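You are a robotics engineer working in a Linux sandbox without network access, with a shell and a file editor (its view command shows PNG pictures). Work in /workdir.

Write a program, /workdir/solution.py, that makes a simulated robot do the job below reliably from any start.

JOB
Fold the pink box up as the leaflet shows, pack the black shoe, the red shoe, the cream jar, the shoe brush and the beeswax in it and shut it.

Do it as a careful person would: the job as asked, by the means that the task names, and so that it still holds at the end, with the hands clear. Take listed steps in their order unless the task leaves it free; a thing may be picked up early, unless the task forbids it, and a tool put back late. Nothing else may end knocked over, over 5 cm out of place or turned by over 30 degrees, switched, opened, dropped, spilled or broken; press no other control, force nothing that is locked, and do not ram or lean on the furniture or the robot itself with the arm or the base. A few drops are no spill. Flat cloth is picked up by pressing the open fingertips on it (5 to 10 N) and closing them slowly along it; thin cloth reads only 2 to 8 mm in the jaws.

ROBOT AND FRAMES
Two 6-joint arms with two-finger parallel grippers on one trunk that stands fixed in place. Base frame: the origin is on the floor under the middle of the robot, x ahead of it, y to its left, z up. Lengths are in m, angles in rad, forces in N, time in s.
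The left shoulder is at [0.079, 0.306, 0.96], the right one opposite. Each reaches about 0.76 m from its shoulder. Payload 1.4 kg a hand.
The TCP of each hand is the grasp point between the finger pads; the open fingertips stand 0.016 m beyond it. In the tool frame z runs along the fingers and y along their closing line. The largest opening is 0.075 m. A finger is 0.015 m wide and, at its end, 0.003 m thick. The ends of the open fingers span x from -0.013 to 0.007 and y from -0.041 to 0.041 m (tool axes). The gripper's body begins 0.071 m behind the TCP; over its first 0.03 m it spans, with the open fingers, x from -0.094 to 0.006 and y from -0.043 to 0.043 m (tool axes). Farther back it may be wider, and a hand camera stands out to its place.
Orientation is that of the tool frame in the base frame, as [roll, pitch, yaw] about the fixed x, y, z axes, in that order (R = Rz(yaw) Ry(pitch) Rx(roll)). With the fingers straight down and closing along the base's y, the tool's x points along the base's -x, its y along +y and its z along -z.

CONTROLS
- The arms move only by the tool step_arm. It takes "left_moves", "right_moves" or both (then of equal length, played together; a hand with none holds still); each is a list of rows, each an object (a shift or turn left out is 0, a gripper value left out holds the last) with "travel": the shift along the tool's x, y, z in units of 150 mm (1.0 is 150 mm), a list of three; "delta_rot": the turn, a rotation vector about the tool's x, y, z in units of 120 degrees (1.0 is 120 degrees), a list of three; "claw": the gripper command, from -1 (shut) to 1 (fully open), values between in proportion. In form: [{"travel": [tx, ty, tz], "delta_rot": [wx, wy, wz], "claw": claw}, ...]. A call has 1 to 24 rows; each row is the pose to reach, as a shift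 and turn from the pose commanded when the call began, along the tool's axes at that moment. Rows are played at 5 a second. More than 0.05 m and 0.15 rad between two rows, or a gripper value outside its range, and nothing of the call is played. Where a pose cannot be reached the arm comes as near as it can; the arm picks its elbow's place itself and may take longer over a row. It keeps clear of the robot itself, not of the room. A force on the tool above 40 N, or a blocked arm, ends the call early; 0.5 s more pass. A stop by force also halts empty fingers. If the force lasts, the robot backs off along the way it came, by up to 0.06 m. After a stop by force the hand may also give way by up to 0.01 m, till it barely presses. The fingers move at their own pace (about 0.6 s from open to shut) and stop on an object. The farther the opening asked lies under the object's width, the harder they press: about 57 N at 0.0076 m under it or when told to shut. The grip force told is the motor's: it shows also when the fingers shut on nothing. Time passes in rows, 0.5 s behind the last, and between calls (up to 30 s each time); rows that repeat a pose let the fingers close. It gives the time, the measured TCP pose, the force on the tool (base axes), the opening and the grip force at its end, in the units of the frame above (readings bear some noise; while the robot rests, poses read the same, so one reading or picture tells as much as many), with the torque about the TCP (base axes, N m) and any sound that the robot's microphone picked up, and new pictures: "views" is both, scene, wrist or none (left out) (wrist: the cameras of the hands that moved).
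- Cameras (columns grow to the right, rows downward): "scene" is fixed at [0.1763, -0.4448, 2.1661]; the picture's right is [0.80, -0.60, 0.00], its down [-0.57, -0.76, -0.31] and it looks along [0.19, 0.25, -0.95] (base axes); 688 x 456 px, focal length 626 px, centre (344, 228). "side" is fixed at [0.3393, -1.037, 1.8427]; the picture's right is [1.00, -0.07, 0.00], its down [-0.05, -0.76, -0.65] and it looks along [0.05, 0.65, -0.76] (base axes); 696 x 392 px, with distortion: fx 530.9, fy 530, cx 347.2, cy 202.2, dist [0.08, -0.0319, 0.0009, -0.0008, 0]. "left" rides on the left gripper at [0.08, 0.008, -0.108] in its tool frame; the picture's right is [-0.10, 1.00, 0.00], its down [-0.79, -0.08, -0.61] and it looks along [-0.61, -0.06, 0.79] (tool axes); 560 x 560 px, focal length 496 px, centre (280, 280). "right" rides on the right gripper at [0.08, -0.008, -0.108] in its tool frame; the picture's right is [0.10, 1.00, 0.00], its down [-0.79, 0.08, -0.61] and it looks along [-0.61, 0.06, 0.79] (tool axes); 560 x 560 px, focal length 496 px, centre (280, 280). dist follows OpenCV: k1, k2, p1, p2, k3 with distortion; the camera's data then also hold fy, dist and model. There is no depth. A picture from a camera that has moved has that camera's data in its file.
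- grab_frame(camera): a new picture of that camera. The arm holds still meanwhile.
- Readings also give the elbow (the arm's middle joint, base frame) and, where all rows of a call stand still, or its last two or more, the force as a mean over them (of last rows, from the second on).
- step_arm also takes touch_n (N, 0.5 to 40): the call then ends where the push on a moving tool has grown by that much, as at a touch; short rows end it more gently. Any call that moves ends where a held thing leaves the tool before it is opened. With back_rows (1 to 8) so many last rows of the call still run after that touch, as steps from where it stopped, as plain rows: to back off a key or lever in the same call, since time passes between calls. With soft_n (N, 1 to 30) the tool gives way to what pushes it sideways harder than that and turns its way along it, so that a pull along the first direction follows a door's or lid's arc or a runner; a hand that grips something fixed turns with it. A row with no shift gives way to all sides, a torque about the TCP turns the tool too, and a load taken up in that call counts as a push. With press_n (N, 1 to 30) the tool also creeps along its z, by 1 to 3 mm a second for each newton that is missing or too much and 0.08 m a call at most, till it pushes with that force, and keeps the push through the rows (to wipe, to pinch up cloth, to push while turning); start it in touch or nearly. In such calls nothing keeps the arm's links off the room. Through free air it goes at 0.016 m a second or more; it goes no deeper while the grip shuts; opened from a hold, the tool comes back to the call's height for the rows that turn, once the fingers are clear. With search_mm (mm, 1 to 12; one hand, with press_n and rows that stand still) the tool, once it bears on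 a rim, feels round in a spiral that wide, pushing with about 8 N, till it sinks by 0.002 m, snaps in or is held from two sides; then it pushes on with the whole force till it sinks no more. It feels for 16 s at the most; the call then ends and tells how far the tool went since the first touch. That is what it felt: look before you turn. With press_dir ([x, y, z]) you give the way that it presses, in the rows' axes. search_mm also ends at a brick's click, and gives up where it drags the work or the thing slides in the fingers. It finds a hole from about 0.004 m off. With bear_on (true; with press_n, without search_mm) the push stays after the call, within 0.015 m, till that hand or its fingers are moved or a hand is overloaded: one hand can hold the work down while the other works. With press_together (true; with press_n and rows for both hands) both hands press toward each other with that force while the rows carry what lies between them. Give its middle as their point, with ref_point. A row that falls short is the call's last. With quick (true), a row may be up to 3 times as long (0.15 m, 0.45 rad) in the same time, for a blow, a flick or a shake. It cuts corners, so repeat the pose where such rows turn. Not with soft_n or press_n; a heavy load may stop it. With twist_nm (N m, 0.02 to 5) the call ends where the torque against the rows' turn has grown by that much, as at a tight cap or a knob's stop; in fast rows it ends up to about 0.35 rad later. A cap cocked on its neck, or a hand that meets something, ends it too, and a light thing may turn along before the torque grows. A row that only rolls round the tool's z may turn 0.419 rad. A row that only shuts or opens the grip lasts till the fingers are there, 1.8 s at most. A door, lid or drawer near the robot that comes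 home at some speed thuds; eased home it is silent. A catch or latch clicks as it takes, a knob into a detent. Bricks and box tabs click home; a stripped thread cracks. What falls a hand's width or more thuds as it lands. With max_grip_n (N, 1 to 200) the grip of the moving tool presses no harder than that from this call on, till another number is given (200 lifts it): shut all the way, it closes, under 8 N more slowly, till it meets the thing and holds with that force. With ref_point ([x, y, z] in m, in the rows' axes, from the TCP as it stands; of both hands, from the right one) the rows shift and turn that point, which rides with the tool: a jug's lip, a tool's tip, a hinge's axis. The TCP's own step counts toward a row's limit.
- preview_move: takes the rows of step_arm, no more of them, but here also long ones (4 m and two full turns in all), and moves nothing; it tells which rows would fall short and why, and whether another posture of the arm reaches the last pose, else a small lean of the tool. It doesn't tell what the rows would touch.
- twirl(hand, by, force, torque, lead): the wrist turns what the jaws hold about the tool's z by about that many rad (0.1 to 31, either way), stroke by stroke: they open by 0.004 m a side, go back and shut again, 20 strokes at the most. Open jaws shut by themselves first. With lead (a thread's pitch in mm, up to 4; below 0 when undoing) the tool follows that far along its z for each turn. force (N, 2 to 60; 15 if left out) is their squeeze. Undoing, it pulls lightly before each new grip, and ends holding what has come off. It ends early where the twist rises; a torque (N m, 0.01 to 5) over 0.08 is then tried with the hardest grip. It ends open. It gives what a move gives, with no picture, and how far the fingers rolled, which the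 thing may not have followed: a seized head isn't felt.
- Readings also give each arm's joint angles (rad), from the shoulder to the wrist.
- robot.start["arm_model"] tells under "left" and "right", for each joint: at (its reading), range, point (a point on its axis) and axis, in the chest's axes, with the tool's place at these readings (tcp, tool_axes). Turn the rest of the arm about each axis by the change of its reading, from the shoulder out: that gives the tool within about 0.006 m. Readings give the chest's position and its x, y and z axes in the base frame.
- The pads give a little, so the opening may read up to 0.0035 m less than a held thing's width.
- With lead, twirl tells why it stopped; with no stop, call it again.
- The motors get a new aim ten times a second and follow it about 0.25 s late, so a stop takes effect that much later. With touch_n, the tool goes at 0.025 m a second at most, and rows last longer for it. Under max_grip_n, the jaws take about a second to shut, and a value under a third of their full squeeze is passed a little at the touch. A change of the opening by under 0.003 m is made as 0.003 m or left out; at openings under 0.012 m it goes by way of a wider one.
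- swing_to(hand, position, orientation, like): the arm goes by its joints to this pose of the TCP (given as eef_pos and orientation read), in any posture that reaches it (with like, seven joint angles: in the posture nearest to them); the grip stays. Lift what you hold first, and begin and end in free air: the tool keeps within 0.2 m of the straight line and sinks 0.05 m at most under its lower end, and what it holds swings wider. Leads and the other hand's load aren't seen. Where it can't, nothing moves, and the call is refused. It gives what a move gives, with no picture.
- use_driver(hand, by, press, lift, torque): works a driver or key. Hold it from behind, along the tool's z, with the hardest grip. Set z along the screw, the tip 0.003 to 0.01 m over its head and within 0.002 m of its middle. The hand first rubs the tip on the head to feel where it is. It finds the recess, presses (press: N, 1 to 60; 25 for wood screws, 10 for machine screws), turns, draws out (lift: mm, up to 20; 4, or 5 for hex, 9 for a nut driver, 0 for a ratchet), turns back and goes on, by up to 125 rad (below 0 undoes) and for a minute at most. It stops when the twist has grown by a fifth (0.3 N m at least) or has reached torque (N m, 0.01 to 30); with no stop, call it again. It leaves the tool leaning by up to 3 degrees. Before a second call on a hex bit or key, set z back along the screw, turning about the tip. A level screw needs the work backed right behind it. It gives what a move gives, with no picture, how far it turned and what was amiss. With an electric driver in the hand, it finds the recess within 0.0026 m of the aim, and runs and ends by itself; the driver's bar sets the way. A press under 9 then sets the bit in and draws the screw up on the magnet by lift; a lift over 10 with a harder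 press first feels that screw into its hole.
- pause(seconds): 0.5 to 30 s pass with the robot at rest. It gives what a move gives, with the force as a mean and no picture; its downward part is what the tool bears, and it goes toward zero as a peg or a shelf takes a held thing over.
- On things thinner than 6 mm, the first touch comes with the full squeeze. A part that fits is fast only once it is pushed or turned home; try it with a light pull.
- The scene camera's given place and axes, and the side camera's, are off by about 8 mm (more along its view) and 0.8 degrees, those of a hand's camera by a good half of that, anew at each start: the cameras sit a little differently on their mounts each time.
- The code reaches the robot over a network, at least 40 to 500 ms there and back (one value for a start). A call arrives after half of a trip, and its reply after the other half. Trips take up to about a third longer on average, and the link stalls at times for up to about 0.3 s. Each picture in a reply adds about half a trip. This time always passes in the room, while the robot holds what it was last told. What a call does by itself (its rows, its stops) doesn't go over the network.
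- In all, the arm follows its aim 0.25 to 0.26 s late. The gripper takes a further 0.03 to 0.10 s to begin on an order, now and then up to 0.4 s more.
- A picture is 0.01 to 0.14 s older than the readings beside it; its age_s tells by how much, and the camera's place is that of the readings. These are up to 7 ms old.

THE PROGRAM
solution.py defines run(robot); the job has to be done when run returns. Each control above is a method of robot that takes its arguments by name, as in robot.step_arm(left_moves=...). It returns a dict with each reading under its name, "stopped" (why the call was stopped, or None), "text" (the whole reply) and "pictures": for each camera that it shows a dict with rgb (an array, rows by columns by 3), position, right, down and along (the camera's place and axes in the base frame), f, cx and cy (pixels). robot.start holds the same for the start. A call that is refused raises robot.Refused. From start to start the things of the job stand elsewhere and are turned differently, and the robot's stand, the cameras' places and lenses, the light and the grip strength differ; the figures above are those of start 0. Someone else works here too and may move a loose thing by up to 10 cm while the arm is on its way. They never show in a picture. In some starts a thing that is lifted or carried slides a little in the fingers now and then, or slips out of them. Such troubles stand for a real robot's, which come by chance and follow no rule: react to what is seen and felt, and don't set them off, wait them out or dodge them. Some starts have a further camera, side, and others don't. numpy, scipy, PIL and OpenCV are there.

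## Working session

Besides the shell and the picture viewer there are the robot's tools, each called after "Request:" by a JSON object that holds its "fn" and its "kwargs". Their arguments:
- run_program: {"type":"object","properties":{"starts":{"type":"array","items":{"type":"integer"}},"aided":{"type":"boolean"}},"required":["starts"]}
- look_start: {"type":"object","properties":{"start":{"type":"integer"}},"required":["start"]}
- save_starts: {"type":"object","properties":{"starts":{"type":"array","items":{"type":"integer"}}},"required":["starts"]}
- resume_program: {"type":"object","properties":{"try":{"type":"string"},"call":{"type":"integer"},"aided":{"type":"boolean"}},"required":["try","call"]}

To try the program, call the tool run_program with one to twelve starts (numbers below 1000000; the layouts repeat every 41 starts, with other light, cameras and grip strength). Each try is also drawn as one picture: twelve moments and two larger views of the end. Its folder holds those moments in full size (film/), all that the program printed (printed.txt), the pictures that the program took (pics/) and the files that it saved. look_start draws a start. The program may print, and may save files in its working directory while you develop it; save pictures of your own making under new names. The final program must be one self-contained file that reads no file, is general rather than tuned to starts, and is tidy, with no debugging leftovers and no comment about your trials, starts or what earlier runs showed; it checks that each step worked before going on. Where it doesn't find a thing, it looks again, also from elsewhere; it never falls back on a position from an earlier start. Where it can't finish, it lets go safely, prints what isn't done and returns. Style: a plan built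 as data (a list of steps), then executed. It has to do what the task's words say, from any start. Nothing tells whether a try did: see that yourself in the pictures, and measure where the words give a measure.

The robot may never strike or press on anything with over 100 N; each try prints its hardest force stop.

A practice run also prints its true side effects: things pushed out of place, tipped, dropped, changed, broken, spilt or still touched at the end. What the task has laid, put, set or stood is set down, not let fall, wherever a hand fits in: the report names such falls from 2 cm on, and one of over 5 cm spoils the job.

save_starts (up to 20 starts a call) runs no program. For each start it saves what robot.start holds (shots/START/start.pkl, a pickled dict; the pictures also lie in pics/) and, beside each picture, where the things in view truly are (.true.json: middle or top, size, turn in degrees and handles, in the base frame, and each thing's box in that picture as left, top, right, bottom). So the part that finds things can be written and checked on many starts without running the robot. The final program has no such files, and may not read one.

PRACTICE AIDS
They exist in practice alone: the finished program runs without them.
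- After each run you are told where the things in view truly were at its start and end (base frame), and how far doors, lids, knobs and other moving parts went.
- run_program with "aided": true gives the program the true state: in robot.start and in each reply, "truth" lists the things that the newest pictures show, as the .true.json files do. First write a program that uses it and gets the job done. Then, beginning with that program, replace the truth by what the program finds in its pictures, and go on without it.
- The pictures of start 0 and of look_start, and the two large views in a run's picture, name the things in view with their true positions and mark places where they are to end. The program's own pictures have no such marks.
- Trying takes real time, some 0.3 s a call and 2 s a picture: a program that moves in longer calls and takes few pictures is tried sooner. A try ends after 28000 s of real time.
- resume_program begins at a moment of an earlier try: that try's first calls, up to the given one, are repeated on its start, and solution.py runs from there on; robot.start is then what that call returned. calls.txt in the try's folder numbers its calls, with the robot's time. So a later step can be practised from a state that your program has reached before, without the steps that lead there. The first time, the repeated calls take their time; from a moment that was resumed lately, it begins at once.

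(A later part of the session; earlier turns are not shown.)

```bash
cd /workdir; cat src/a_geom.py src/b_box.py
```

```text
"""Fold the pink box from its flat blank, pack five things into it and shut it.

Lengths are in mm and poses are 4x4 matrices. Angles are in degrees, but for joint angles (rad).
"""
import re

import cv2
import numpy as np
from scipy.ndimage import map_coordinates
from scipy.spatial.transform import Rotation

HANDS = ("left", "right")
OTHER = {"left": "right", "right": "left"}
SIDE = {"left": 1, "right": -1}
TABLE = 740.0


class Stuck(Exception):
    """A step cannot be finished."""


# ---------------------------------------------------------------- poses

def shift(x=0.0, y=0.0, z=0.0):
    pose = np.eye(4)
    pose[:3, 3] = x, y, z
    return pose


def _about(i, j, degrees):
    pose = np.eye(4)
    pose[i, i] = pose[j, j] = cos(degrees)
    pose[j, i] = sin(degrees)
    pose[i, j] = -pose[j, i]
    return pose


def sin(degrees):
    return np.sin(np.radians(degrees))


def cos(degrees):
    return np.cos(np.radians(degrees))


def bearing(x, y):
    return np.degrees(np.arctan2(y, x))


def wrap(degrees, period=360.0):
    return (degrees + period / 2) % period - period / 2


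def rx(degrees):
    return _about(1, 2, degrees)


def ry(degrees):
    return _about(2, 0, degrees)


def rz(degrees):
    return _about(0, 1, degrees)


def pose_of(axes, position):
    pose = shift(*position)
    pose[:3, :3] = axes
    return pose


def nudge(six):
    """The pose of a shift (mm) and a rotation vector (degrees)."""
    return pose_of(cv2.Rodrigues(np.radians(six[3:6]))[0], six[:3])


def inverse(pose):
    return pose_of(pose[:3, :3].T, -pose[:3, :3].T @ pose[:3, 3])


def apply(pose, points):
    return np.asarray(points, float) @ pose[:3, :3].T + pose[:3, 3]


def turn_of(pose):
    return Rotation.from_matrix(pose[:3, :3]).as_rotvec(degrees=True)


def blend(a, b, share):
    step = inverse(a) @ b
    return a @ nudge(np.r_[step[:3, 3], turn_of(step)] * share)


def unit(vectors):
    vectors = np.asarray(vectors, float)
    return vectors / (np.linalg.norm(vectors, axis=-1, keepdims=True) + 1e-12)


# ---------------------------------------------------------------- kinematics

DOWN = ry(180)                      # fingers straight down, closing along y
TIP = 16.0                          # the fingertips' place along the tool's z
OPEN = 75.0
UPPER_ARM, FOREARM, FOREARM_DROP, WRIST = 264.0, 245.0, 60.0, 74.0
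FLANGE = ry(90) @ shift(44.0, 0, 166.4)
AXES = (2, 1, 1, 1, 2, 0)
LOW = np.array([-2.58, -1.536, -1.536, -1.536, -1.536, -2.059])
HIGH = np.array([2.58, 2.059, 1.483, 1.536, 1.536, 2.059])
STIFFNESS = np.array([80e3, 80e3, 80e3, 10e3, 10e3, 10e3])      # N mm / rad
FLEX = np.array([0.5, 0.5, 1.0, 15.0, 15.0, 15.0]) * 1e-6       # rad / N mm, unseen by the motors
LOAD_FLEX = 0.4 * FLEX
FRICTION = np.array([0.004, 0.0045, 0.004, 0.005, 0.005, 0.005])  # rad by which a joint trails
LINK_WEIGHTS = ((1, (0, 0, 132), 12.8), (2, (122, 0, 30), 9.8), (3, (0, 0, 0), 4.4),
                (4, (0, 0, 0), 3.9), (6, (-30, 0, -100), 7.4))


def links(hand, q):
    """The frames of the six joints and of the tool."""
    steps = ((60, 300 * SIDE[hand], 960), (20, 0, 0), (0, 0, UPPER_ARM), (FOREARM, 0, FOREARM_DROP),
             (WRIST, 0, 0), (0, 0, 0))
    frames, frame = [], np.eye(4)
    for step, axis, angle in zip(steps, AXES, np.degrees(q)):
        frame = frame @ shift(*step) @ (rx, ry, rz)[axis](angle)
        frames.append(frame)
    return frames + [frame @ FLANGE]


def forward(hand, q):
    return links(hand, q)[6]


def solve(hand, pose):
    """Joint angles for a tool pose, and how far they lie inside the arm's limits (below 0: out of reach)."""
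    wrist = pose @ inverse(FLANGE)
    x, y, z = wrist[:3, 3] - (60, 300 * SIDE[hand], 960)
    swivel = bearing(x, y)
    axes = rz(-swivel) @ wrist
    pitch, yaw = bearing(axes[0, 0], -axes[2, 0]), np.degrees(np.arcsin(np.clip(axes[1, 0], -1, 1)))
    rest = rz(-yaw) @ ry(-pitch) @ axes
    out, up = np.hypot(x, y) - 20 - WRIST * cos(pitch), z + WRIST * sin(pitch)
    span, lower = np.hypot(out, up), np.hypot(FOREARM, FOREARM_DROP)
    bend = np.degrees(np.arccos(np.clip((span ** 2 - UPPER_ARM ** 2 - lower ** 2) / (2 * UPPER_ARM * lower), -1, 1)))
    shoulder = bearing(up, out) - bearing(UPPER_ARM + lower * cos(bend), lower * sin(bend))
    elbow = bend + bearing(FOREARM, FOREARM_DROP) - 90
    q = np.radians([swivel, shoulder, elbow, wrap(pitch - shoulder - elbow), yaw, bearing(rest[1, 1], rest[2, 1])])
    return q, min(np.minimum(q - LOW, HIGH - q).min(), (UPPER_ARM + lower - 4 - span) / 100)


def torques(frames, point, force, joints=6):
    """The joint torques with which the arm exerts a force at a point."""
    return np.array([np.cross(point - frame[:3, 3], force) @ frame[:3, axis] if i < joints else 0.0
                     for i, (frame, axis) in enumerate(zip(frames, AXES))])


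def sag(hand, q):
    """How far the links bend beyond the motors under their own weight."""
    frames = links(hand, q)
    return FLEX * sum(torques(frames, apply(frames[link], centre), (0, 0, -weight), link + 1)
                      for link, centre, weight in LINK_WEIGHTS)


# The arm as balls: link, centre, radius. The jaws' balls are counted from the pad and mirrored.
JAW_BALLS = np.array([(7, 1, 9, 0), (-15, 19, -19, 0), (-65, 32, -50, 0), (16, 9, -53, 2)])
ARM_BALLS = ((6, (-93, 50, -69), 1), (6, (-93, -50, -69), 1), (6, (-59, 50, -92), 0), (6, (-59, -50, -92), 0),
             (6, (-12, 48, -81), 0), (6, (-12, -48, -81), 0), (6, (-103, 0, -84), 2), (6, (-28, 0, -133), 26),
             (6, (-40, 0, -165), 28), (6, (-54, 0, -153), 30), (6, (10, 0, -118), 0), (6, (47, 0, -128), 2),
             (6, (87, 0, -125), 9), (4, (-4, 0, -16), 33), (3, (10, 0, 0), 52), (3, (78, 0, 60), 37),
             (3, (57, 0, 59), 36), (3, (-5, 29, 7), 26), (3, (-5, -29, 7), 26), (3, (72, 0, 38), 34),
             (2, (212, 0, 52), 43), (2, (175, 0, 53), 36), (2, (143, 0, 75), 41), (2, (100, 0, 59), 33),
             (2, (25, 0, 68), 80), (2, (-4, 0, 2), 62))
RADII = np.r_[JAW_BALLS[:, 3], JAW_BALLS[:, 3], [ball[2] for ball in ARM_BALLS]]
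BEAM_FRONT, BEAM_LOW, BEAM_HIGH, BEAM_END = 166.0, 782.0, 870.0, 430.0


def balls(hand, q, gap):
    frames, jaw = links(hand, q), JAW_BALLS[:, :3] + (0, gap / 2, 0)
    return np.r_[apply(frames[6], np.r_[jaw, jaw * (1, -1, 1)]),
                 [apply(frames[link], centre) for link, centre, _ in ARM_BALLS]]


def beam_clearance(centres):
    """How far an arm's balls are from the beam that carries the arms."""
    x, y, z = centres.T
    beyond = np.maximum(np.c_[x - BEAM_FRONT, abs(y) - BEAM_END, np.maximum(BEAM_LOW - z, z - BEAM_HIGH)], 0)
    return (np.linalg.norm(beyond, axis=1) - np.maximum(RADII, 8)).min()


# The hand more finely: a finger's far edge and thickness along the tool's z, and the blocks behind the fingers.
FINGER_Z, FINGER_EDGE, FINGER_BACK = (-40, -31, -12, TIP), (-94, -45, -27, -6.3), (24, 15.4, 7.5, 2.7)
BLOCKS = np.array([((-94, -45, -90), (7, 45, -62)), ((-76, -32, -200), (-12, 32, -85)), ((0, -20, -138), (98, 20, -104))])


def hand_clearance(tool, gap, points):
    """How far the hand is from the nearest of the points."""
    points = apply(inverse(tool), points)
    x, y, z = points[:, 0], abs(points[:, 1]) - gap / 2, points[:, 2]
    finger = np.max([0.75 * (np.interp(z, FINGER_Z, FINGER_EDGE) - x), x - 6.6, -y,
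                     y - np.interp(z, FINGER_Z, FINGER_BACK), z - TIP, -70 - z], axis=0)
    blocks = np.maximum(BLOCKS[:, :1] - points, points - BLOCKS[:, 1:]).max(2)
    return min(finger.min(), blocks.min())


def hand_height(tool, gap):
    """How far the hand, its fingers aside, is above the table."""
    knuckles = [(x, side * (gap / 2 + 24), -40) for x in (-94, 6.6) for side in (-1, 1)]
    blocks = np.where(tool[2, :3] > 0, BLOCKS[:, 0], BLOCKS[:, 1])
    return apply(tool, np.r_[knuckles, blocks])[:, 2].min() - TABLE


# ---------------------------------------------------------------- the blank

CARD = 3.0


def _mirrored(half):
    return half + [(-x, y) for x, y in reversed(half)]


def _panels():
    """name: (parent, a point of the crease, bearing away from the crease, outline), all in the flat blank."""
    panels = {
        "base": (None, None, None, _mirrored([(121.5, -70.7), (121.5, 67.4)])),
        "front wall": ("base", (0, -70.7), -90, _mirrored([(121.7, -111.8), (121.7, -70.7)])),
        "wall top": ("front wall", (0, -111.8), -90, _mirrored([(119, -118.4), (119, -111.8)])),
        "inner wall": ("wall top", (0, -118.4), -90, _mirrored([(116.1, -158.3), (119, -118.4)])),
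        "back wall": ("base", (0, 67.4), 90, _mirrored([(121.7, 67.4), (121.7, 108.5)])),
        "lid": ("back wall", (0, 108.5), 90, _mirrored([(117.4, 108.5), (117.4, 236.6)])),
        "lid flap": ("lid", (0, 236.6), 90, _mirrored([(111.9, 236.6), (100.7, 269.1)])),
    }
    for end, sign in (("left", -1), ("right", 1)):
        outward = 90 - 90 * sign
        for name, parent, crease, away, outline in (
                ("side", "base", (121.5, -1.8), outward, [(121.5, -67.4), (162.6, -67.4), (162.6, 63.8), (121.5, 63.8)]),
                ("front ear", end + " side", (142.8, -67.4), -90,
                 [(124.7, -121.2), (150.9, -121.2), (160.9, -101), (160.9, -67.4), (124.7, -67.4)]),
                ("back ear", end + " side", (142.8, 63.8), 90,
                 [(124.7, 63.8), (160.9, 63.8), (160.9, 92), (150.9, 112.2), (124.7, 112.2)]),
                ("wing", "lid", (117.4, 183.0), outward,
                 [(117.4, 114.3), (124.5, 116), (131, 120.7), (138.5, 129.2), (150.3, 149.4), (150.3, 216.9), (117.4, 229.7)]),
                ("tab", "inner wall", None, None, [(50.6, -161.2), (82.5, -161.2), (84.5, -158.3), (48.6, -158.3)])):
            panels[f"{end} {name}"] = (parent, crease and (sign * crease[0], crease[1]), away,
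                                       [(sign * x, y) for x, y in outline[::sign]])
    return panels


PANELS = _panels()
HINGES = [name for name, panel in PANELS.items() if panel[1]]
CREASE = {name: shift(*PANELS[name][1], CARD / 2) @ rz(PANELS[name][2]) for name in HINGES}
UNCREASE = {name: inverse(frame) for name, frame in CREASE.items()}


def _rim(outline, spacing=4.0):
    """Points along a counter-clockwise outline at mid thickness, and the outline's direction there."""
    points, directions = [], []
    for a, b in zip(outline, outline[1:] + outline[:1]):
        a, b = np.array([*a, CARD / 2]), np.array([*b, CARD / 2])
        length = np.linalg.norm(b - a)
        count = int(length // spacing)
        points += [a + (b - a) * (i + 0.5) / count for i in range(count)]
        directions += [(b - a) / length] * count
    return np.array(points), np.array(directions)


RIMS = {name: _rim(panel[3]) for name, panel in PANELS.items()}
SLABS = {name: np.array([(x, y, z) for x, y in panel[3] for z in (0, CARD)]) for name, panel in PANELS.items()}


def unfold(box, angles):
    """The pose that carries each panel from the flat blank to its place."""
    poses = {}
    for name, (parent, crease, _, _) in PANELS.items():
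        poses[name] = poses[parent] if parent else box
        if crease:
            poses[name] = poses[name] @ CREASE[name] @ ry(-angles[name]) @ UNCREASE[name]
    return poses
```

```bash
cd /workdir; cat src/c_arm.py src/d_see.py
```

```text
# ---------------------------------------------------------------- arms

class Pose:
    """Where the tool is to be: its true pose, the jaws' opening and the force it exerts at a point of the tool."""

    def __init__(self, tool, gap=None, force=(0, 0, 0), at=(0, 0, TIP)):
        self.tool, self.gap = tool, gap
        self.force, self.at = np.array(force, float), np.array(at, float)

    def toward(self, other, share):
        gap = None if other.gap is None else self.gap + (other.gap - self.gap) * share
        at = other.at if other.force.any() else self.at
        return Pose(blend(self.tool, other.tool, share), gap, self.force + (other.force - self.force) * share, at)


class Arm:
    """One arm, steered in true poses: its calibration, give under load and friction are made up for."""

    def __init__(self, cell, hand):
        self.cell, self.hand = cell, hand
        self.goal = Pose(self.tool(), self.gap())
        self.command = self.joints()
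        self.aim = self.joints()
        self.trail = np.zeros(6)
        self.trim = np.zeros(6)

    def reading(self, name):
        return self.cell.readings[f"{self.hand}_{name}"]

    def read_pose(self):
        return pose_of(Rotation.from_euler("xyz", self.reading("orientation")).as_matrix(),
                       np.array(self.reading("eef_pos")) * 1000)

    def joints(self):
        return solve(self.hand, self.read_pose())[0]

    def gap(self):
        return self.reading("finger_gap") * 1000

    def force(self):
        return np.array(self.reading("ft_force"))

    def bent_joints(self):
        """The joint angles with the links' bend under their weight and under the force asked for."""
        q = self.joints()
        load = self.load(q, self.goal) if hasattr(self, "goal") else 0
        return q + sag(self.hand, q) - LOAD_FLEX * load

    def tool(self):
        world = self.cell.world
        return world.stand(self.hand) @ forward(self.hand, self.bent_joints() + world.offsets(self.hand))

    def load(self, q, pose):
        frames = links(self.hand, q)
        return torques(frames, apply(frames[6], pose.at), pose.force)

    def push(self):
        """The force that the tool exerts, from how far its joints give way."""
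        q = self.joints()
        frames = links(self.hand, q)
        point = apply(frames[6], self.goal.at)
        give = np.array([torques(frames, point, axis) for axis in np.eye(3)]).T / STIFFNESS[:, None]
        return np.linalg.lstsq(give, self.command - self.trail - self.trim - q, rcond=None)[0]

    def plan(self, pose):
        """The readings to expect at a pose, the command that gives them, and the margin to the arm's limits."""
        q, margin = solve(self.hand, inverse(self.cell.world.stand(self.hand)) @ pose.tool)
        load = self.load(q, pose)
        expected = q - self.cell.world.offsets(self.hand) - sag(self.hand, q) + LOAD_FLEX * load
        command = expected + load / STIFFNESS
        return expected, command, min(margin, solve(self.hand, forward(self.hand, command))[1])

    def swing(self, pose):
        """Go by the joints to a pose in free air."""
        expected, command, margin = self.plan(pose)
        if margin < 0:
            raise Stuck(f"the {self.hand} arm cannot reach its place")
        target, sign = forward(self.hand, command), -SIDE[self.hand]
        like = [sign * command[0], command[1], 0.0, command[2] + np.pi / 2, command[3],
                np.pi / 2 - sign * command[4], sign * command[5]]
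        self.cell.call("swing_to", hand=self.hand, position=(target[:3, 3] / 1000).tolist(),
                       orientation=Rotation.from_matrix(target[:3, :3]).as_euler("xyz").tolist(),
                       like=[float(angle) for angle in like])
        self.goal = Pose(pose.tool, self.goal.gap)
        self.command, self.aim = command, command
        self.trail, self.trim = np.zeros(6), np.zeros(6)
        if pose.gap is not None and abs(pose.gap - self.goal.gap) > 0.5:
            self.move(pose)

    def rows(self, poses, step, turn):
        """Cut the way through the poses into rows that the arm can play: (pose, plain command)."""
        rows, last, last_command = [], self.goal, self.aim
        for pose in poses:
            pose = Pose(pose.tool, last.gap if pose.gap is None else pose.gap, pose.force, pose.at)
            _, command, margin = self.plan(pose)
            if margin < 0:
                raise Stuck(f"the {self.hand} arm cannot reach its place")
            way = inverse(forward(self.hand, last_command)) @ forward(self.hand, command)
            count = int(max(np.linalg.norm(way[:3, 3]) / step, np.linalg.norm(turn_of(way)) / turn)) + 1
            for i in range(1, count + 1):
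                between = last.toward(pose, i / count)
                rows.append((between, self.plan(between)[1]))
            last, last_command = pose, command
        return rows

    def encode(self, rows):
        """The rows of one call of step_arm; each joint is led by as much as its friction holds it back."""
        origin, moves = inverse(forward(self.hand, self.command)), []
        for pose, aim in rows:
            self.trail = np.clip(self.trail + 2 * (aim - self.aim), -FRICTION, FRICTION)
            self.goal, self.aim = pose, aim
            self.command = np.clip(aim + self.trail + self.trim, LOW + 0.003, HIGH - 0.003)
            way = origin @ forward(self.hand, self.command)
            moves.append({"travel": (way[:3, 3] / 150).tolist(), "delta_rot": (turn_of(way) / 120).tolist(),
                          "claw": float(np.clip(2 * pose.gap / OPEN - 1, -1, 1))})
        return moves

    def move(self, *poses, step=25.0, turn=6.0, **options):
        return self.cell.play({self: self.rows(poses, step, turn)}, **options)

    def settle(self, within=0.8):
        """Trim the command in free air till the fingertips stand where they should."""
        for _ in range(4):
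            miss = inverse(self.goal.tool) @ self.tool()
            if np.linalg.norm(apply(miss, (0, 0, TIP)) - (0, 0, TIP)) < within and np.linalg.norm(turn_of(miss)) < 0.5:
                return
            error = self.plan(self.goal)[0] - self.joints()
            self.trail = np.clip(self.trail + 4 * error, -FRICTION, FRICTION)
            self.trim = np.clip(self.trim + 0.7 * error, -0.012, 0.012)
            self.move(self.goal)

    def resume(self):
        """Take the arm's measured place as its command, after a call that ended short."""
        self.goal = Pose(np.eye(4), self.goal.gap)
        self.goal.tool = self.tool()
        self.command, self.aim = self.joints(), self.joints()
        self.trail, self.trim = np.zeros(6), np.zeros(6)


class Cell:
    """The robot, its latest readings and what is known of its surroundings."""

    def __init__(self, robot):
        self.robot, self.readings = robot, robot.start
        self.world = World()
        self.arms = {hand: Arm(self, hand) for hand in HANDS}

    def call(self, name, **arguments):
        reply = getattr(self.robot, name)(**arguments)
        if "left_eef_pos" in reply:
            self.readings = reply
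        return reply

    def play(self, rows, holding=False, **options):
        """Play rows for one arm or both; False if they were cut short. A slip ends them only while holding."""
        while any(rows.values()):
            count = min(max(len(way) for way in rows.values()), 24)
            now = {arm: (way + way[-1:] * count)[:count] for arm, way in rows.items() if way}
            reply = self.call("step_arm", **{f"{arm.hand}_moves": arm.encode(way) for arm, way in now.items()}, **options)
            if reply["stopped"] and "left the tool" in reply["stopped"] and not holding:
                done = int(re.search(r"stopped in row (\d+)", reply["text"])[1])
                ahead = {arm: now[arm][done - 1][0] if arm in now else arm.goal for arm in self.arms.values()}
                for arm in self.arms.values():
                    arm.resume()
                rows = {arm: arm.rows([pose], 20, 6) + rows.get(arm, [])[done:] for arm, pose in ahead.items()}
            elif reply["stopped"] or "out of reach" in reply["text"]:
                for arm in self.arms.values():
                    arm.resume()
                return False
            else:
                rows = {arm: way[count:] for arm, way in rows.items()}
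        return True

    def look(self, camera):
        picture = self.call("grab_frame", camera=camera)["pictures"][camera]
        return View(camera, picture, self.arms.get(camera))


# ---------------------------------------------------------------- seeing

# One finger's outline as its hand camera sees it (tool axes, y counted from the pad).
FINGER = np.array([(-34.28, 0, -24), (-6.22, 0, 15.04), (6.55, 0, 15.04), (6.55, 2.73, 15.04),
                   (6.55, 7.46, -11.94), (6.55, 15.39, -31)])
FINGER_SAMPLES = ((0.05, 0.93, 14), (0.2, 0.8, 4), (0.35, 0.65, 3), (0.12, 0.85, 8), (0.12, 0.9, 10))


class View:
    """One picture, with what the robot read when it was taken."""

    def __init__(self, camera, picture, arm=None):
        self.camera, self.focal = camera, picture["f"]
        self.centre = np.array([picture["cx"], picture["cy"]], float)
        axes = Rotation.from_matrix(np.c_[picture["right"], picture["down"], picture["along"]]).as_matrix()
        self.mount = pose_of(axes, np.array(picture["position"]) * 1000)
        if arm:
            self.mount = inverse(arm.read_pose()) @ self.mount
            self.joints, self.gap = arm.bent_joints(), arm.gap()
        self.rgb = cv2.GaussianBlur(picture["rgb"].astype(np.float32), (0, 0), 0.8)
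        red, green, blue = np.moveaxis(self.rgb, 2, 0)
        self.bright = self.rgb.max(2)
        self.redness, self.blueness = (red - green) / (red + green + 10), (blue - green) / (blue + green + 10)
        lit = np.percentile(self.bright[:len(red) * 2 // 3], 70)
        self.clear = cv2.erode((self.bright > 0.45 * lit).astype(np.uint8), np.ones((5, 5))) > 0
        card = self.clear & (self.redness > 0.1) & (self.redness < 0.24) & (self.blueness > -0.05)
        self.card_redness = np.median(self.redness[card]) if card.sum() > 300 else 0.16
        self.pink = np.clip((self.redness - self.card_redness) / 0.16 + 1, -0.2, 1.2)
        self.clear &= (self.redness < self.card_redness + 0.14) & ((self.pink < 0.4) | (self.blueness > -0.08))

    def pixels(self, points):
        """Where points, given in the camera's frame, fall in the picture."""
        return points[..., :2] / np.maximum(points[..., 2:], 5) * self.focal + self.centre

    def hull(self, points):
        return cv2.convexHull(np.round(np.clip(self.pixels(points), -9000, 9000)).astype(np.int32))


def sample(image, pixels, outside=0.0, order=1):
    return map_coordinates(image, [pixels[..., 1], pixels[..., 0]], order=order, cval=outside, output=np.float32)


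def find_edges(image, usable, pixels, normals, reach, least):
    """Along each normal, the offset of the image's steepest fall, and whether there is one."""
    offsets = np.arange(-reach - 2, reach + 2.1, 0.5)
    spots = pixels[:, None] + normals[:, None] * offsets[:, None]
    values, good = sample(image, spots), sample(usable.astype(np.uint8), spots, order=0)
    fall = (values[:, :-6] - values[:, 6:]) * good[:, :-6] * good[:, 6:] * good[:, 3:-3]
    offsets = offsets[3:-3]
    best = np.clip((fall * (1 - 0.3 * abs(offsets) / reach)).argmax(1), 1, len(offsets) - 2)
    before, peak, after = (fall[np.arange(len(best)), best + i] for i in (-1, 0, 1))
    found = (peak > least) & (before > 0) & (after > 0) & (peak >= 0.95 * np.maximum(before, after))
    return offsets[best] + np.clip(0.25 * (before - after) / np.minimum(before - 2 * peak + after, -1e-6), -0.5, 0.5), found


class World:
    """A Kalman filter over the box's place and creases, the arms' joint offsets and the cameras' mounts."""

    BOX = np.arange(3)
    ANGLE = {name: 3 + i for i, name in enumerate(HINGES)}
    OFFSETS = {"left": np.arange(17, 23), "right": np.arange(23, 29)}
    MOUNT = {"left": np.arange(29, 35), "right": np.arange(35, 41), "scene": np.arange(41, 47)}
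    STAND = {"left": np.arange(47, 52), "right": np.arange(52, 57)}
    JITTER = np.arange(57, 63)
    JITTER_SPREAD = [0.7, 0.7, 0.7, 0.12, 0.12, 0.12]

    def __init__(self):
        joints, mount = [1.0, 1.0, 1.0, 3.0, 3.0, 3.0], [4.5, 4.5, 5.0, 0.35, 0.35, 0.35]
        spread = ([50, 50, 20] + [0.05] * len(HINGES) + joints * 2 + mount * 2 + [8, 8, 14, 0.8, 0.8, 0.8]
                  + [8, 5, 4, 0.5, 0.7] * 2 + self.JITTER_SPREAD)
        self.state, self.covariance = np.zeros(len(spread)), np.diag(np.square(spread))

    def offsets(self, hand):
        return np.radians(self.state[self.OFFSETS[hand]])

    def stand(self, hand, state=None):
        """The small pose by which an arm as a whole stands off its nominal place."""
        foot = shift(60, 300 * SIDE[hand], 960)
        return foot @ nudge(np.r_[(self.state if state is None else state)[self.STAND[hand]], 0]) @ inverse(foot)

    def box(self, state=None):
        x, y, yaw = (self.state if state is None else state)[self.BOX]
        return shift(x, y, TABLE) @ rz(yaw)

    def angle(self, name):
        return self.state[self.ANGLE[name]]

    def panels(self, state=None):
        state = self.state if state is None else state
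        return unfold(self.box(state), {name: state[i] for name, i in self.ANGLE.items()})

    def camera(self, view, state=None):
        state = self.state if state is None else state
        pose = view.mount @ nudge(state[self.MOUNT[view.camera]]) @ nudge(state[self.JITTER])
        if view.camera in HANDS:
            joints = view.joints + np.radians(state[self.OFFSETS[view.camera]])
            pose = self.stand(view.camera, state) @ forward(view.camera, joints) @ pose
        return pose

    def doubt_box(self, shift_by, turn_by):
        self.covariance[self.BOX, self.BOX] += np.square([shift_by, shift_by, turn_by])

    def set_angle(self, name, angle, spread):
        self._reset(self.ANGLE[name], angle, spread)

    def _reset(self, index, value, spread):
        self.state[index] = value
        self.covariance[index, :] = self.covariance[:, index] = 0
        self.covariance[index, index] = np.square(spread)

    def _fit(self, state, active, measure, reaches):
        """Iterate edge search and a robust Gauss-Newton step; gives the state, its covariance and the last misses."""
        prior, state = np.linalg.inv(self.covariance), state.copy()
        for reach in reaches:
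            offset, expected = measure(state, reach)
            misses, slopes = offset(state), np.zeros((0, len(state)))
            if len(misses) < 12:
                return self.state, self.covariance, misses, expected
            slopes = np.zeros((len(misses), len(state)))
            for i in active:
                moved = state.copy()
                moved[i] += 0.01
                slopes[:, i] = (offset(moved) - misses) / 0.01
            scale, step = max(0.7, reach / 5), np.zeros(len(state))
            for _ in range(6):
                weights = 1 / (1 + ((misses + slopes @ step) / scale) ** 2) / (2 * scale) ** 2
                information = prior + slopes.T @ (slopes * weights[:, None])
                step = -np.linalg.solve(information, slopes.T @ (weights * misses) + prior @ (state - self.state))
            state += step
            misses = misses + slopes @ step
        return state, np.linalg.inv(information), misses, expected

    def _accept(self, state, covariance):
        self.state, self.covariance = state, covariance
        self._reset(self.JITTER, 0.0, self.JITTER_SPREAD)

    def see_fingers(self, view):
        """Calibrate a hand camera's mount from the outline of its own fingers."""
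        points = np.concatenate([FINGER[i] + np.linspace(*shares)[:, None] * (FINGER[i + 1] - FINGER[i])
                                 for i, shares in enumerate(FINGER_SAMPLES)]) + (0, view.gap / 2, 0)
        along = np.concatenate([np.tile(unit(FINGER[i + 1] - FINGER[i]), (shares[2], 1))
                                for i, shares in enumerate(FINGER_SAMPLES)])
        points, along = np.r_[points, points * (1, -1, 1)], np.r_[along, -along * (1, -1, 1)]
        index = self.MOUNT[view.camera]

        def pixels(state, at):
            return view.pixels(apply(inverse(view.mount @ nudge(state[index])), at))

        def measure(state, reach):
            start = pixels(state, points)
            normals = unit(pixels(state, points + along) - start) @ [[0, -1], [1, 0]]
            offsets, found = find_edges(-view.bright, view.bright >= 0, start, normals, reach, 25)
            edges = start + normals * offsets[:, None]
            return (lambda trial: ((pixels(trial, points) - edges) * normals).sum(1)[found]), len(points)

        state, covariance, misses, expected = self._fit(self.state, index, measure, (35, 25, 12, 8, 5, 3, 3))
        good = (abs(misses) < 0.8).sum() > 0.7 * expected
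        if good:
            self._accept(state, covariance)
        return good

    def _outline(self, view, state, free):
        """The rim points that stand against the background: per panel, and all their pixels and outward normals."""
        to_camera = inverse(self.camera(view, state))
        poses = {name: to_camera @ pose for name, pose in self.panels(state).items()}
        covered = np.zeros(view.pink.shape, np.uint8)
        for name, pose in poses.items():
            cv2.fillConvexPoly(covered, view.hull(apply(pose, SLABS[name])), 1)
        rims, spots, normals = {}, [], []
        for name, pose in poses.items():
            points, along = RIMS[name]
            eye = inverse(pose)[:3, 3]
            across = unit(np.cross(along, points - eye))
            across *= np.sign((across * np.cross(along, (0, 0, 1))).sum(1))[:, None]
            points = points + np.sign(across[:, 2:]) * (0, 0, CARD / 2)
            seen = apply(pose, points)
            spot = view.pixels(seen)
            normal = unit(view.pixels(apply(pose, points + along)) - spot) @ [[0, -1], [1, 0]]
            normal *= np.sign(((view.pixels(apply(pose, points + across)) - spot) * normal).sum(1))[:, None]
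            keep = seen[:, 2] > 30
            for distance in (2, (2 + free) / 2, free):
                keep &= sample(covered, spot + normal * distance, 1, 0) == 0
            rims[name] = points[keep]
            spots.append(spot[keep])
            normals.append(normal[keep])
        return rims, np.concatenate(spots), np.concatenate(normals)

    def see_box(self, view, start=None, reaches=(14, 8, 5, 3, 3)):
        """Fit the box's outline; gives the share of the outline in view that matches, and takes a good fit over."""
        def measure(state, reach):
            rims, spots, normals = self._outline(view, state, reach + 3)
            offsets, found = find_edges(view.pink, view.clear, spots, normals, reach, 0.3)
            edges = spots + normals * offsets[:, None]

            def offset(trial):
                to_camera, poses = inverse(self.camera(view, trial)), self.panels(trial)
                seen = np.concatenate([apply(to_camera @ poses[name], points) for name, points in rims.items()])
                return ((view.pixels(seen) - edges) * normals).sum(1)[found]

            clear = view.clear.astype(np.uint8)
            return offset, (sample(clear, spots + 4 * normals, 0, 0) * sample(clear, spots - 4 * normals, 0, 0)).sum()

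        loose = [i for i in self.ANGLE.values() if self.covariance[i, i] > 0.01]
        active = np.r_[self.BOX, loose, self.OFFSETS.get(view.camera, []), self.STAND.get(view.camera, []),
                       self.MOUNT[view.camera], self.JITTER].astype(int)
        state, covariance, misses, expected = self._fit(self.state if start is None else start, active, measure, reaches)
        share = (abs(misses) < 1.3).sum() / max(expected, 30)
        if share > 0.6:
            self._accept(state, covariance)
        return share

    def search_box(self, view, shift_by, turn_by, start=None, grain=8.0):
        """The state with the box at the place, within the given ranges, where its outline suits the picture best."""
        state = (self.state if start is None else start).copy()
        poses, box = self.panels(state), self.box(state)
        camera = self.camera(view, state)
        wide = View.__new__(View)
        wide.focal, wide.centre, wide.pink = 300.0, np.array([450.0, 450.0]), np.zeros((900, 900))
        wide.camera, wide.mount, wide.joints = view.camera, view.mount, getattr(view, "joints", None)
        rims, spots, normals = self._outline(wide, state, 8)
        points = np.concatenate([apply(poses[name], rim) for name, rim in rims.items()])
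        outward = np.c_[normals, np.zeros(len(normals))] @ camera[:3, :3].T
        points, outward = points[::3], outward[::3]
        probes = apply(inverse(box), np.concatenate([points + outward * grain * k for k in (-0.7, -2, 0.7, 2)]))
        signs = np.repeat([1, 1, -1, -1], len(points))
        vote = cv2.GaussianBlur(np.where(view.clear, np.clip(2 * view.pink - 1, -1, 1), 0).astype(np.float32), (0, 0), 1.5)
        steps = np.arange(-(shift_by // grain), shift_by // grain + 1) * grain
        shifts = np.array([(x, y, 0) for x in steps for y in steps])
        to_camera, best = inverse(camera), (-np.inf, None)
        for turn in np.arange(-(turn_by // (grain / 2)), turn_by // (grain / 2) + 1) * grain / 2:
            seen = apply(to_camera @ box @ rz(turn), probes) + (shifts @ to_camera[:3, :3].T)[:, None]
            scores = sample(vote, view.pixels(seen), order=0) @ signs
            if scores.max() > best[0]:
                best = scores.max(), (*shifts[scores.argmax(), :2], turn)
        state[self.BOX] += best[1]
        return state
```

```bash
cd /workdir; cat src/e_start.py src/f_plan.py src/h_move.py
```

```text
# ---------------------------------------------------------------- finding the blank and calibrating the arms

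EYE = np.array([80.0, 0, -108.0])               # a hand camera's place in the tool
GAZE = unit([-0.39, 0, 0.92])                   # the middle of the part of its picture that the fingers leave free


def upright(hand, point, lean=0.0, tilt=0.0, roll=0.0):
    """The tool's turn over a point: leaning out from the arm's foot, tilted sideways and rolled."""
    return rz(bearing(point[0] - 60, point[1] - 300 * SIDE[hand])) @ ry(-lean) @ rx(tilt) @ rz(roll) @ DOWN


def aimed(turn, target, distance):
    """The tool pose with the given turn whose camera looks at the target."""
    return shift(*(np.asarray(target) - apply(turn, EYE + GAZE * distance))) @ turn


def park(cell, *hands):
    for hand in hands or HANDS:
        arm, place = cell.arms[hand], (200, 560 * SIDE[hand], 990)
        if np.linalg.norm(arm.goal.tool[:3, 3] - place) > 30 or arm.goal.gap < OPEN - 3:
            arm.swing(Pose(shift(*place) @ upright(hand, place), OPEN))


def find_blank(cell):
    world = cell.world
    view = cell.look("scene")
    world.state[world.BOX] = 420, -120, 0
    state = world.search_box(view, 240, 180, grain=16)
    state = world.search_box(view, 20, 8, state, grain=4)
    world.state[world.BOX] = state[world.BOX]
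    return world.see_box(view, state, (4, 3, 2, 2)) > 0.6


def calibration_views(cell, hand, count):
    """Poses as unlike each other as can be from which the hand's camera sees the blank's rim."""
    arm, box, random = cell.arms[hand], cell.world.box(), np.random.default_rng(0)
    corners = apply(box, [(x, y, 0) for x in (-135, 135) for y in (-125, 110, 230)])
    poses = []
    for _ in range(1500):
        target = corners[random.integers(len(corners))]
        turn = upright(hand, target, *random.uniform((-10, -35, -100), (35, 35, 100)))
        pose = Pose(aimed(turn, target, random.uniform(250, 330)), OPEN)
        x, y, z = pose.tool[:3, 3]
        lowest = min(z, apply(pose.tool, EYE)[2])
        if 250 < x < 500 and y * SIDE[hand] > -130 and lowest > TABLE + 110 and Sweep(arm, [pose]).room > 15:
            poses.append(pose)
    joints = np.array([arm.plan(pose)[0] for pose in poses]) * (2, 2, 2, 1.5, 1.5, 0.7)
    chosen = [np.linalg.norm(joints - joints.mean(0), axis=1).argmin()]
    while len(chosen) < count:
        chosen.append(np.linalg.norm(joints[:, None] - joints[chosen], axis=2).min(1).argmax())
    return [poses[i] for i in chosen]


def calibrate(cell, hand, wanted=7):
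    """Learn where an arm's fingers truly are from pictures of them and of the flat blank."""
    arm, world = cell.arms[hand], cell.world
    fingers, matched = False, 0
    for pose in calibration_views(cell, hand, 2 * wanted):
        try:
            arm.swing(pose)
        except cell.robot.Refused:
            continue
        view = cell.look(hand)
        fingers = fingers or world.see_fingers(view)
        if matched < 2:
            matched += world.see_box(view, world.search_box(view, 48, 8), (30, 20, 14, 8, 5, 3, 3)) > 0.6
        else:
            matched += world.see_box(view) > 0.6
        if fingers and matched >= wanted:
            break
    park(cell, hand)
    return fingers and matched >= wanted


# ---------------------------------------------------------------- arranging the two arms

FINGER_END = 6.3            # half the width of a fingertip
ENOUGH = 22.0               # more room than this is worth nothing


class Finger:
    """One finger, steered in the cross-section of a crease: x outward and z up from the hinge line."""

    def __init__(self, arm, frame, sense, pitch, along=0.0):
        self.arm, self.frame, self.sense, self.along, self.pitch = arm, frame, sense, along, pitch

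    def spot(self, gap, inner=False):
        return np.array([-FINGER_END * np.sign(self.pitch), self.sense * (gap if inner else -gap) / 2, TIP])

    def at(self, x, z, lean, gap, force=(0, 0), inner=False):
        """The outer finger's tip, or the inner one's, at a point; lean tips the hand outward."""
        spot = self.spot(gap, inner)
        turn = ry(lean) @ rz(90 * self.sense) @ DOWN @ ry(self.pitch)
        return Pose(self.frame @ shift(x, self.along, z) @ turn @ shift(*-spot), gap,
                    self.frame[:3, :3] @ (force[0], 0, force[1]), spot)

    def place(self):
        return apply(inverse(self.frame) @ self.arm.tool(), self.arm.goal.at)[::2]

    def push(self):
        return (self.arm.push() @ self.frame[:3, :3])[::2]

    def miss(self):
        """How far the fingertip is from where it was sent, in the base frame."""
        return apply(self.arm.tool() - self.arm.goal.tool, self.arm.goal.at)


class Hold:
    """Both open fingertips pressing the blank to the table."""

    def __init__(self, arm, box, spot, roll, lean, force, gap=OPEN):
        self.arm, self.force, self.gap = arm, force, gap
        self.frame, self.turn = box @ shift(*spot, CARD), rz(roll) @ DOWN @ ry(lean)
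        self.spot = np.array([-FINGER_END * np.sign(lean), 0, TIP])

    def at(self, height, share=0.0):
        return Pose(self.frame @ shift(z=height) @ self.turn @ shift(*-self.spot), self.gap,
                    self.frame[:3, :3] @ self.force * share, self.spot)


def between(these, those):
    """The least room between the balls of two arms, pose by pose: truly, and as the robot reckons when it moves."""
    distances = np.linalg.norm(these[:, (0, 2, 1, 2), :, None] - those[:, (0, 1, 2, 2), None], axis=-1)
    return (distances - np.maximum(RADII[:, None] + RADII, 10)).min()


class Sweep:
    """The room that an arm has on a way, and the balls that it fills there: truly, as read and as commanded."""

    def __init__(self, arm, poses, obstacles=()):
        self.room, self.balls = ENOUGH, []
        for pose in poses:
            expected, command, margin = arm.plan(pose)
            strain = inverse(forward(arm.hand, expected)) @ forward(arm.hand, command)
            self.room = min(self.room, 100 * margin, 100 - np.linalg.norm(strain[:3, 3]))
            if self.room < 0:
                return
            world = arm.cell.world
            true, read, aimed = (balls(arm.hand, q, pose.gap) for q in (expected + world.offsets(arm.hand), expected, command))
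            true = apply(world.stand(arm.hand), true)
            self.balls.append((true, read, aimed))
            self.room = min(self.room, beam_clearance(true), beam_clearance(aimed), hand_height(pose.tool, pose.gap))
            if len(obstacles):
                self.room = min(self.room, hand_clearance(pose.tool, pose.gap, obstacles) + 3)
        self.balls = np.array(self.balls)

    def beside(self, hold):
        """The room between the arms while the hold is taken, with this hand at its start, and while it is kept."""
        mine = np.r_[self.balls, self.balls[:1].repeat(len(hold.balls) - 1, 0)]
        others = np.r_[hold.balls[-1:].repeat(len(self.balls), 0), hold.balls[:-1]]
        return between(mine, others)


def usable(options, obstacles):
    """The options, given as (choice, poses, cost), that have room, as (choice, sweep, cost) and the best first."""
    sweeps = [(choice, Sweep(choice.arm, poses, obstacles), cost) for choice, poses, cost in options]
    return sorted([option for option in sweeps if option[1].room > 0], key=lambda option: option[2] - option[1].room)


def arrange(ways, holds=None, obstacles=()):
    """The best working way, with the best hold by the other hand if holds are given, and their score."""
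    best, ways = (-np.inf, None, None), usable(ways, obstacles)
    if holds is None:
        return (ways[0][1].room - ways[0][2], ways[0][0], None) if ways else best
    holds = usable(holds, obstacles)
    for way, sweep, cost in ways:
        for hold, held, hold_cost in holds:
            bound = min(sweep.room, held.room) - cost - hold_cost
            if hold.arm is not way.arm and bound > best[0]:
                score = min(bound, sweep.beside(held) - cost - hold_cost)
                best = max(best, (score, way, hold), key=lambda option: option[0])
    return best


# ---------------------------------------------------------------- sliding the blank

class Press:
    """Shut fingertips that press on a spot of a panel and take the blank along. The panel drags at its corners."""

    FORCE, DRAG = 9.0, 0.38

    def __init__(self, arm, panel, spot, lean):
        self.arm, self.spot, self.lean = arm, spot, lean
        low, high = SLABS[panel].min(0), SLABS[panel].max(0)
        u, v = (spot - low[:2]) / (high - low)[:2]
        self.corners = [(x, y, 0) for x in (low[0], high[0]) for y in (low[1], high[1])]
        self.shares = np.outer((1 - u, u), (1 - v, v)).ravel()

    def at(self, box, height=0.0, force=(0, 0, 0)):
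        point = apply(box, (*self.spot, CARD + height))
        end = np.array([-FINGER_END * np.sign(self.lean), 0, TIP])
        return Pose(shift(*point) @ upright(self.arm.hand, point, self.lean) @ shift(*-end), 0.0, force, end)

    def travel(self, start, goal):
        """How far the fingertips go, and how far the panel's corners do."""
        ways = np.linalg.norm(apply(goal - start, [(*self.spot, 0)] + self.corners), axis=1)
        return np.array([ways[0], ways[1:] @ self.shares])

    def along(self, boxes, drag=DRAG):
        ways = unit(np.gradient([apply(box, (*self.spot, 0)) for box in boxes], axis=0))
        return [self.at(box, 0, self.FORCE * (drag * way - (0, 0, 1))) for box, way in zip(boxes, ways)]


def drag_of(presses, start, goal):
    tips, corners = sum(press.travel(start, goal) for press in presses)
    return Press.DRAG * corners / tips


PRESS_SPOTS = [(panel, (sign * x, y)) for sign, end in ((-1, "left "), (1, "right ")) for panel, x, y in (
    ("inner wall", 100, -140), ("inner wall", 55, -140), ("front wall", 105, -91), (end + "front ear", 142, -94),
    (end + "back ear", 142, 88), ("back wall", 105, 88), ("back wall", 55, 88), (end + "wing", 133, 175),
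    ("lid", 95, 130), ("lid", 95, 215), ("lid", 30, 215), ("lid flap", 85, 252), ("lid flap", 30, 252))]


def glide(start, goal, count):
    """The blank's poses on the way, its middle going straight."""
    middle = shift(y=50)
    a, b = start @ middle, goal @ middle
    turn = turn_of(inverse(a) @ b)[2]
    return [shift(*(b - a)[:3, 3] * share) @ a @ rz(turn * share) @ inverse(middle) for share in np.linspace(0, 1, count)]


def slide_options(cell, goal, edge):
    boxes, obstacles = glide(cell.world.box(), goal, 4), raised(cell.world)
    sweeps = {hand: [] for hand in HANDS}
    for panel, spot in PRESS_SPOTS:
        if min(apply(box, (*spot, 0))[0] for box in boxes) < edge + 25:
            continue
        for hand, arm in cell.arms.items():
            options = [Press(arm, panel, spot, lean) for lean in (0, 15, 30)]
            options = [(Sweep(arm, [press.at(boxes[0], 60), *press.along(boxes), press.at(goal, 60)]), press)
                       for press in options]
            sweep, press = max(options, key=lambda option: option[0].room - option[1].lean / 10)
            if sweep.room > 3 and (not len(obstacles) or hand_clearance(press.at(boxes[0]).tool, 0, obstacles) > 6):
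                sweeps[hand].append((sweep, press))
    best = (-np.inf, None, None)
    for left, left_press in sweeps["left"]:
        for right, right_press in sweeps["right"]:
            apart = np.linalg.norm(np.subtract(left_press.spot, right_press.spot))
            cost = 150 * (drag_of((left_press, right_press), boxes[0], goal) - Press.DRAG) + max(250 - apart, 0) / 15
            score = min(left.room, right.room, 12) - cost
            if score > best[0]:
                score = min(score, between(left.balls, right.balls) - 10 - cost)
                best = max(best, (score, left_press, right_press), key=lambda option: option[0])
    return best


def slide(cell, goal, edge):
    world = cell.world
    score, *presses = slide_options(cell, goal, edge)
    start = world.box()
    drag = min(drag_of(presses, start, goal), 0.55)
    print("slide", score, drag, [(p.spot, p.lean) for p in presses])
    way = max(np.linalg.norm(apply(goal, (*press.spot, 0)) - apply(start, (*press.spot, 0))) for press in presses)
    boxes = glide(start, goal, int(way / 9) + 3)

    def both(poses, step):
        return cell.play({press.arm: press.arm.rows(poses(press), step, 8) for press in presses})

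    for press in presses:
        press.arm.swing(press.at(start, 60))
    both(lambda press: [press.at(start, 8)], 20)
    both(lambda press: [press.at(start), press.at(start, 0, (0, 0, -press.FORCE)), press.along(boxes, drag)[0]], 6)
    both(lambda press: press.along(boxes, drag)[1:], 45)
    print([(p.arm.tool() - p.arm.goal.tool)[:3, 3] for p in presses])
    both(lambda press: [press.at(goal, 0, (0, 0, -press.FORCE)), press.at(goal), press.at(goal, 60)], 12)
    park(cell)
    world.state[world.BOX] = *goal[:2, 3], bearing(*goal[:2, 0])
    world.doubt_box(30, 10)
    view = cell.look("scene")
    return world.see_box(view, world.search_box(view, 40, 20, grain=4), (4, 3, 2, 2))


def route(start, stops, count):
    return [start] + [box for a, b in zip([start] + stops, stops) for box in glide(a, b, count)[1:]]


def carry_options(cell, stops):
    world = cell.world
    boxes = route(world.box(), stops, 3)
    options = []
    for name in ("left side", "right side"):
        clamps = [Clamp(arm, crease_frame(world, name), sense, pitch, 23) for arm in cell.arms.values()
                  for sense in (1, -1) for pitch in (-30, -15, 0, 15, 30)]
        for clamp in clamps:
            options.append((clamp, [clamp.carried(boxes[0], box, 14, back) for box in boxes for back in (45, 0)], abs(clamp.pitch) / 8))
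    return options, None, ()


def carry(cell, *stops):
    world, stops, goal = cell.world, list(stops), stops[-1]
    score, clamp, _ = arrange(*carry_options(cell, stops))
    note("carry", score, clamp)
    arm = clamp.arm
    take_places(cell, clamp, clamp.around(84, 14, 14, 45))
    start = world.box()
    arm.move(clamp.around(84, 14, 14, 30))
    arm.settle(1.5)
    arm.move(clamp.around(84, 14, 14), *[clamp.around(84)] * 4)
    show("clamped", clamp)
    arm.move(*[clamp.carried(start, box) for box in route(start, stops, 10)[1:]], step=12, turn=4)
    arm.settle(1.5)
    show("there", clamp)
    arm.move(*[clamp.carried(start, goal, 14)] * 3, clamp.carried(start, goal, 14, 45))
    leave_places(cell, clamp)
    world.state[world.BOX] = *goal[:2, 3], bearing(*goal[:2, 0])
    world.doubt_box(8, 3)
    return world.see_box(cell.look("scene"), None, (8, 5, 4, 3, 2, 2))
```

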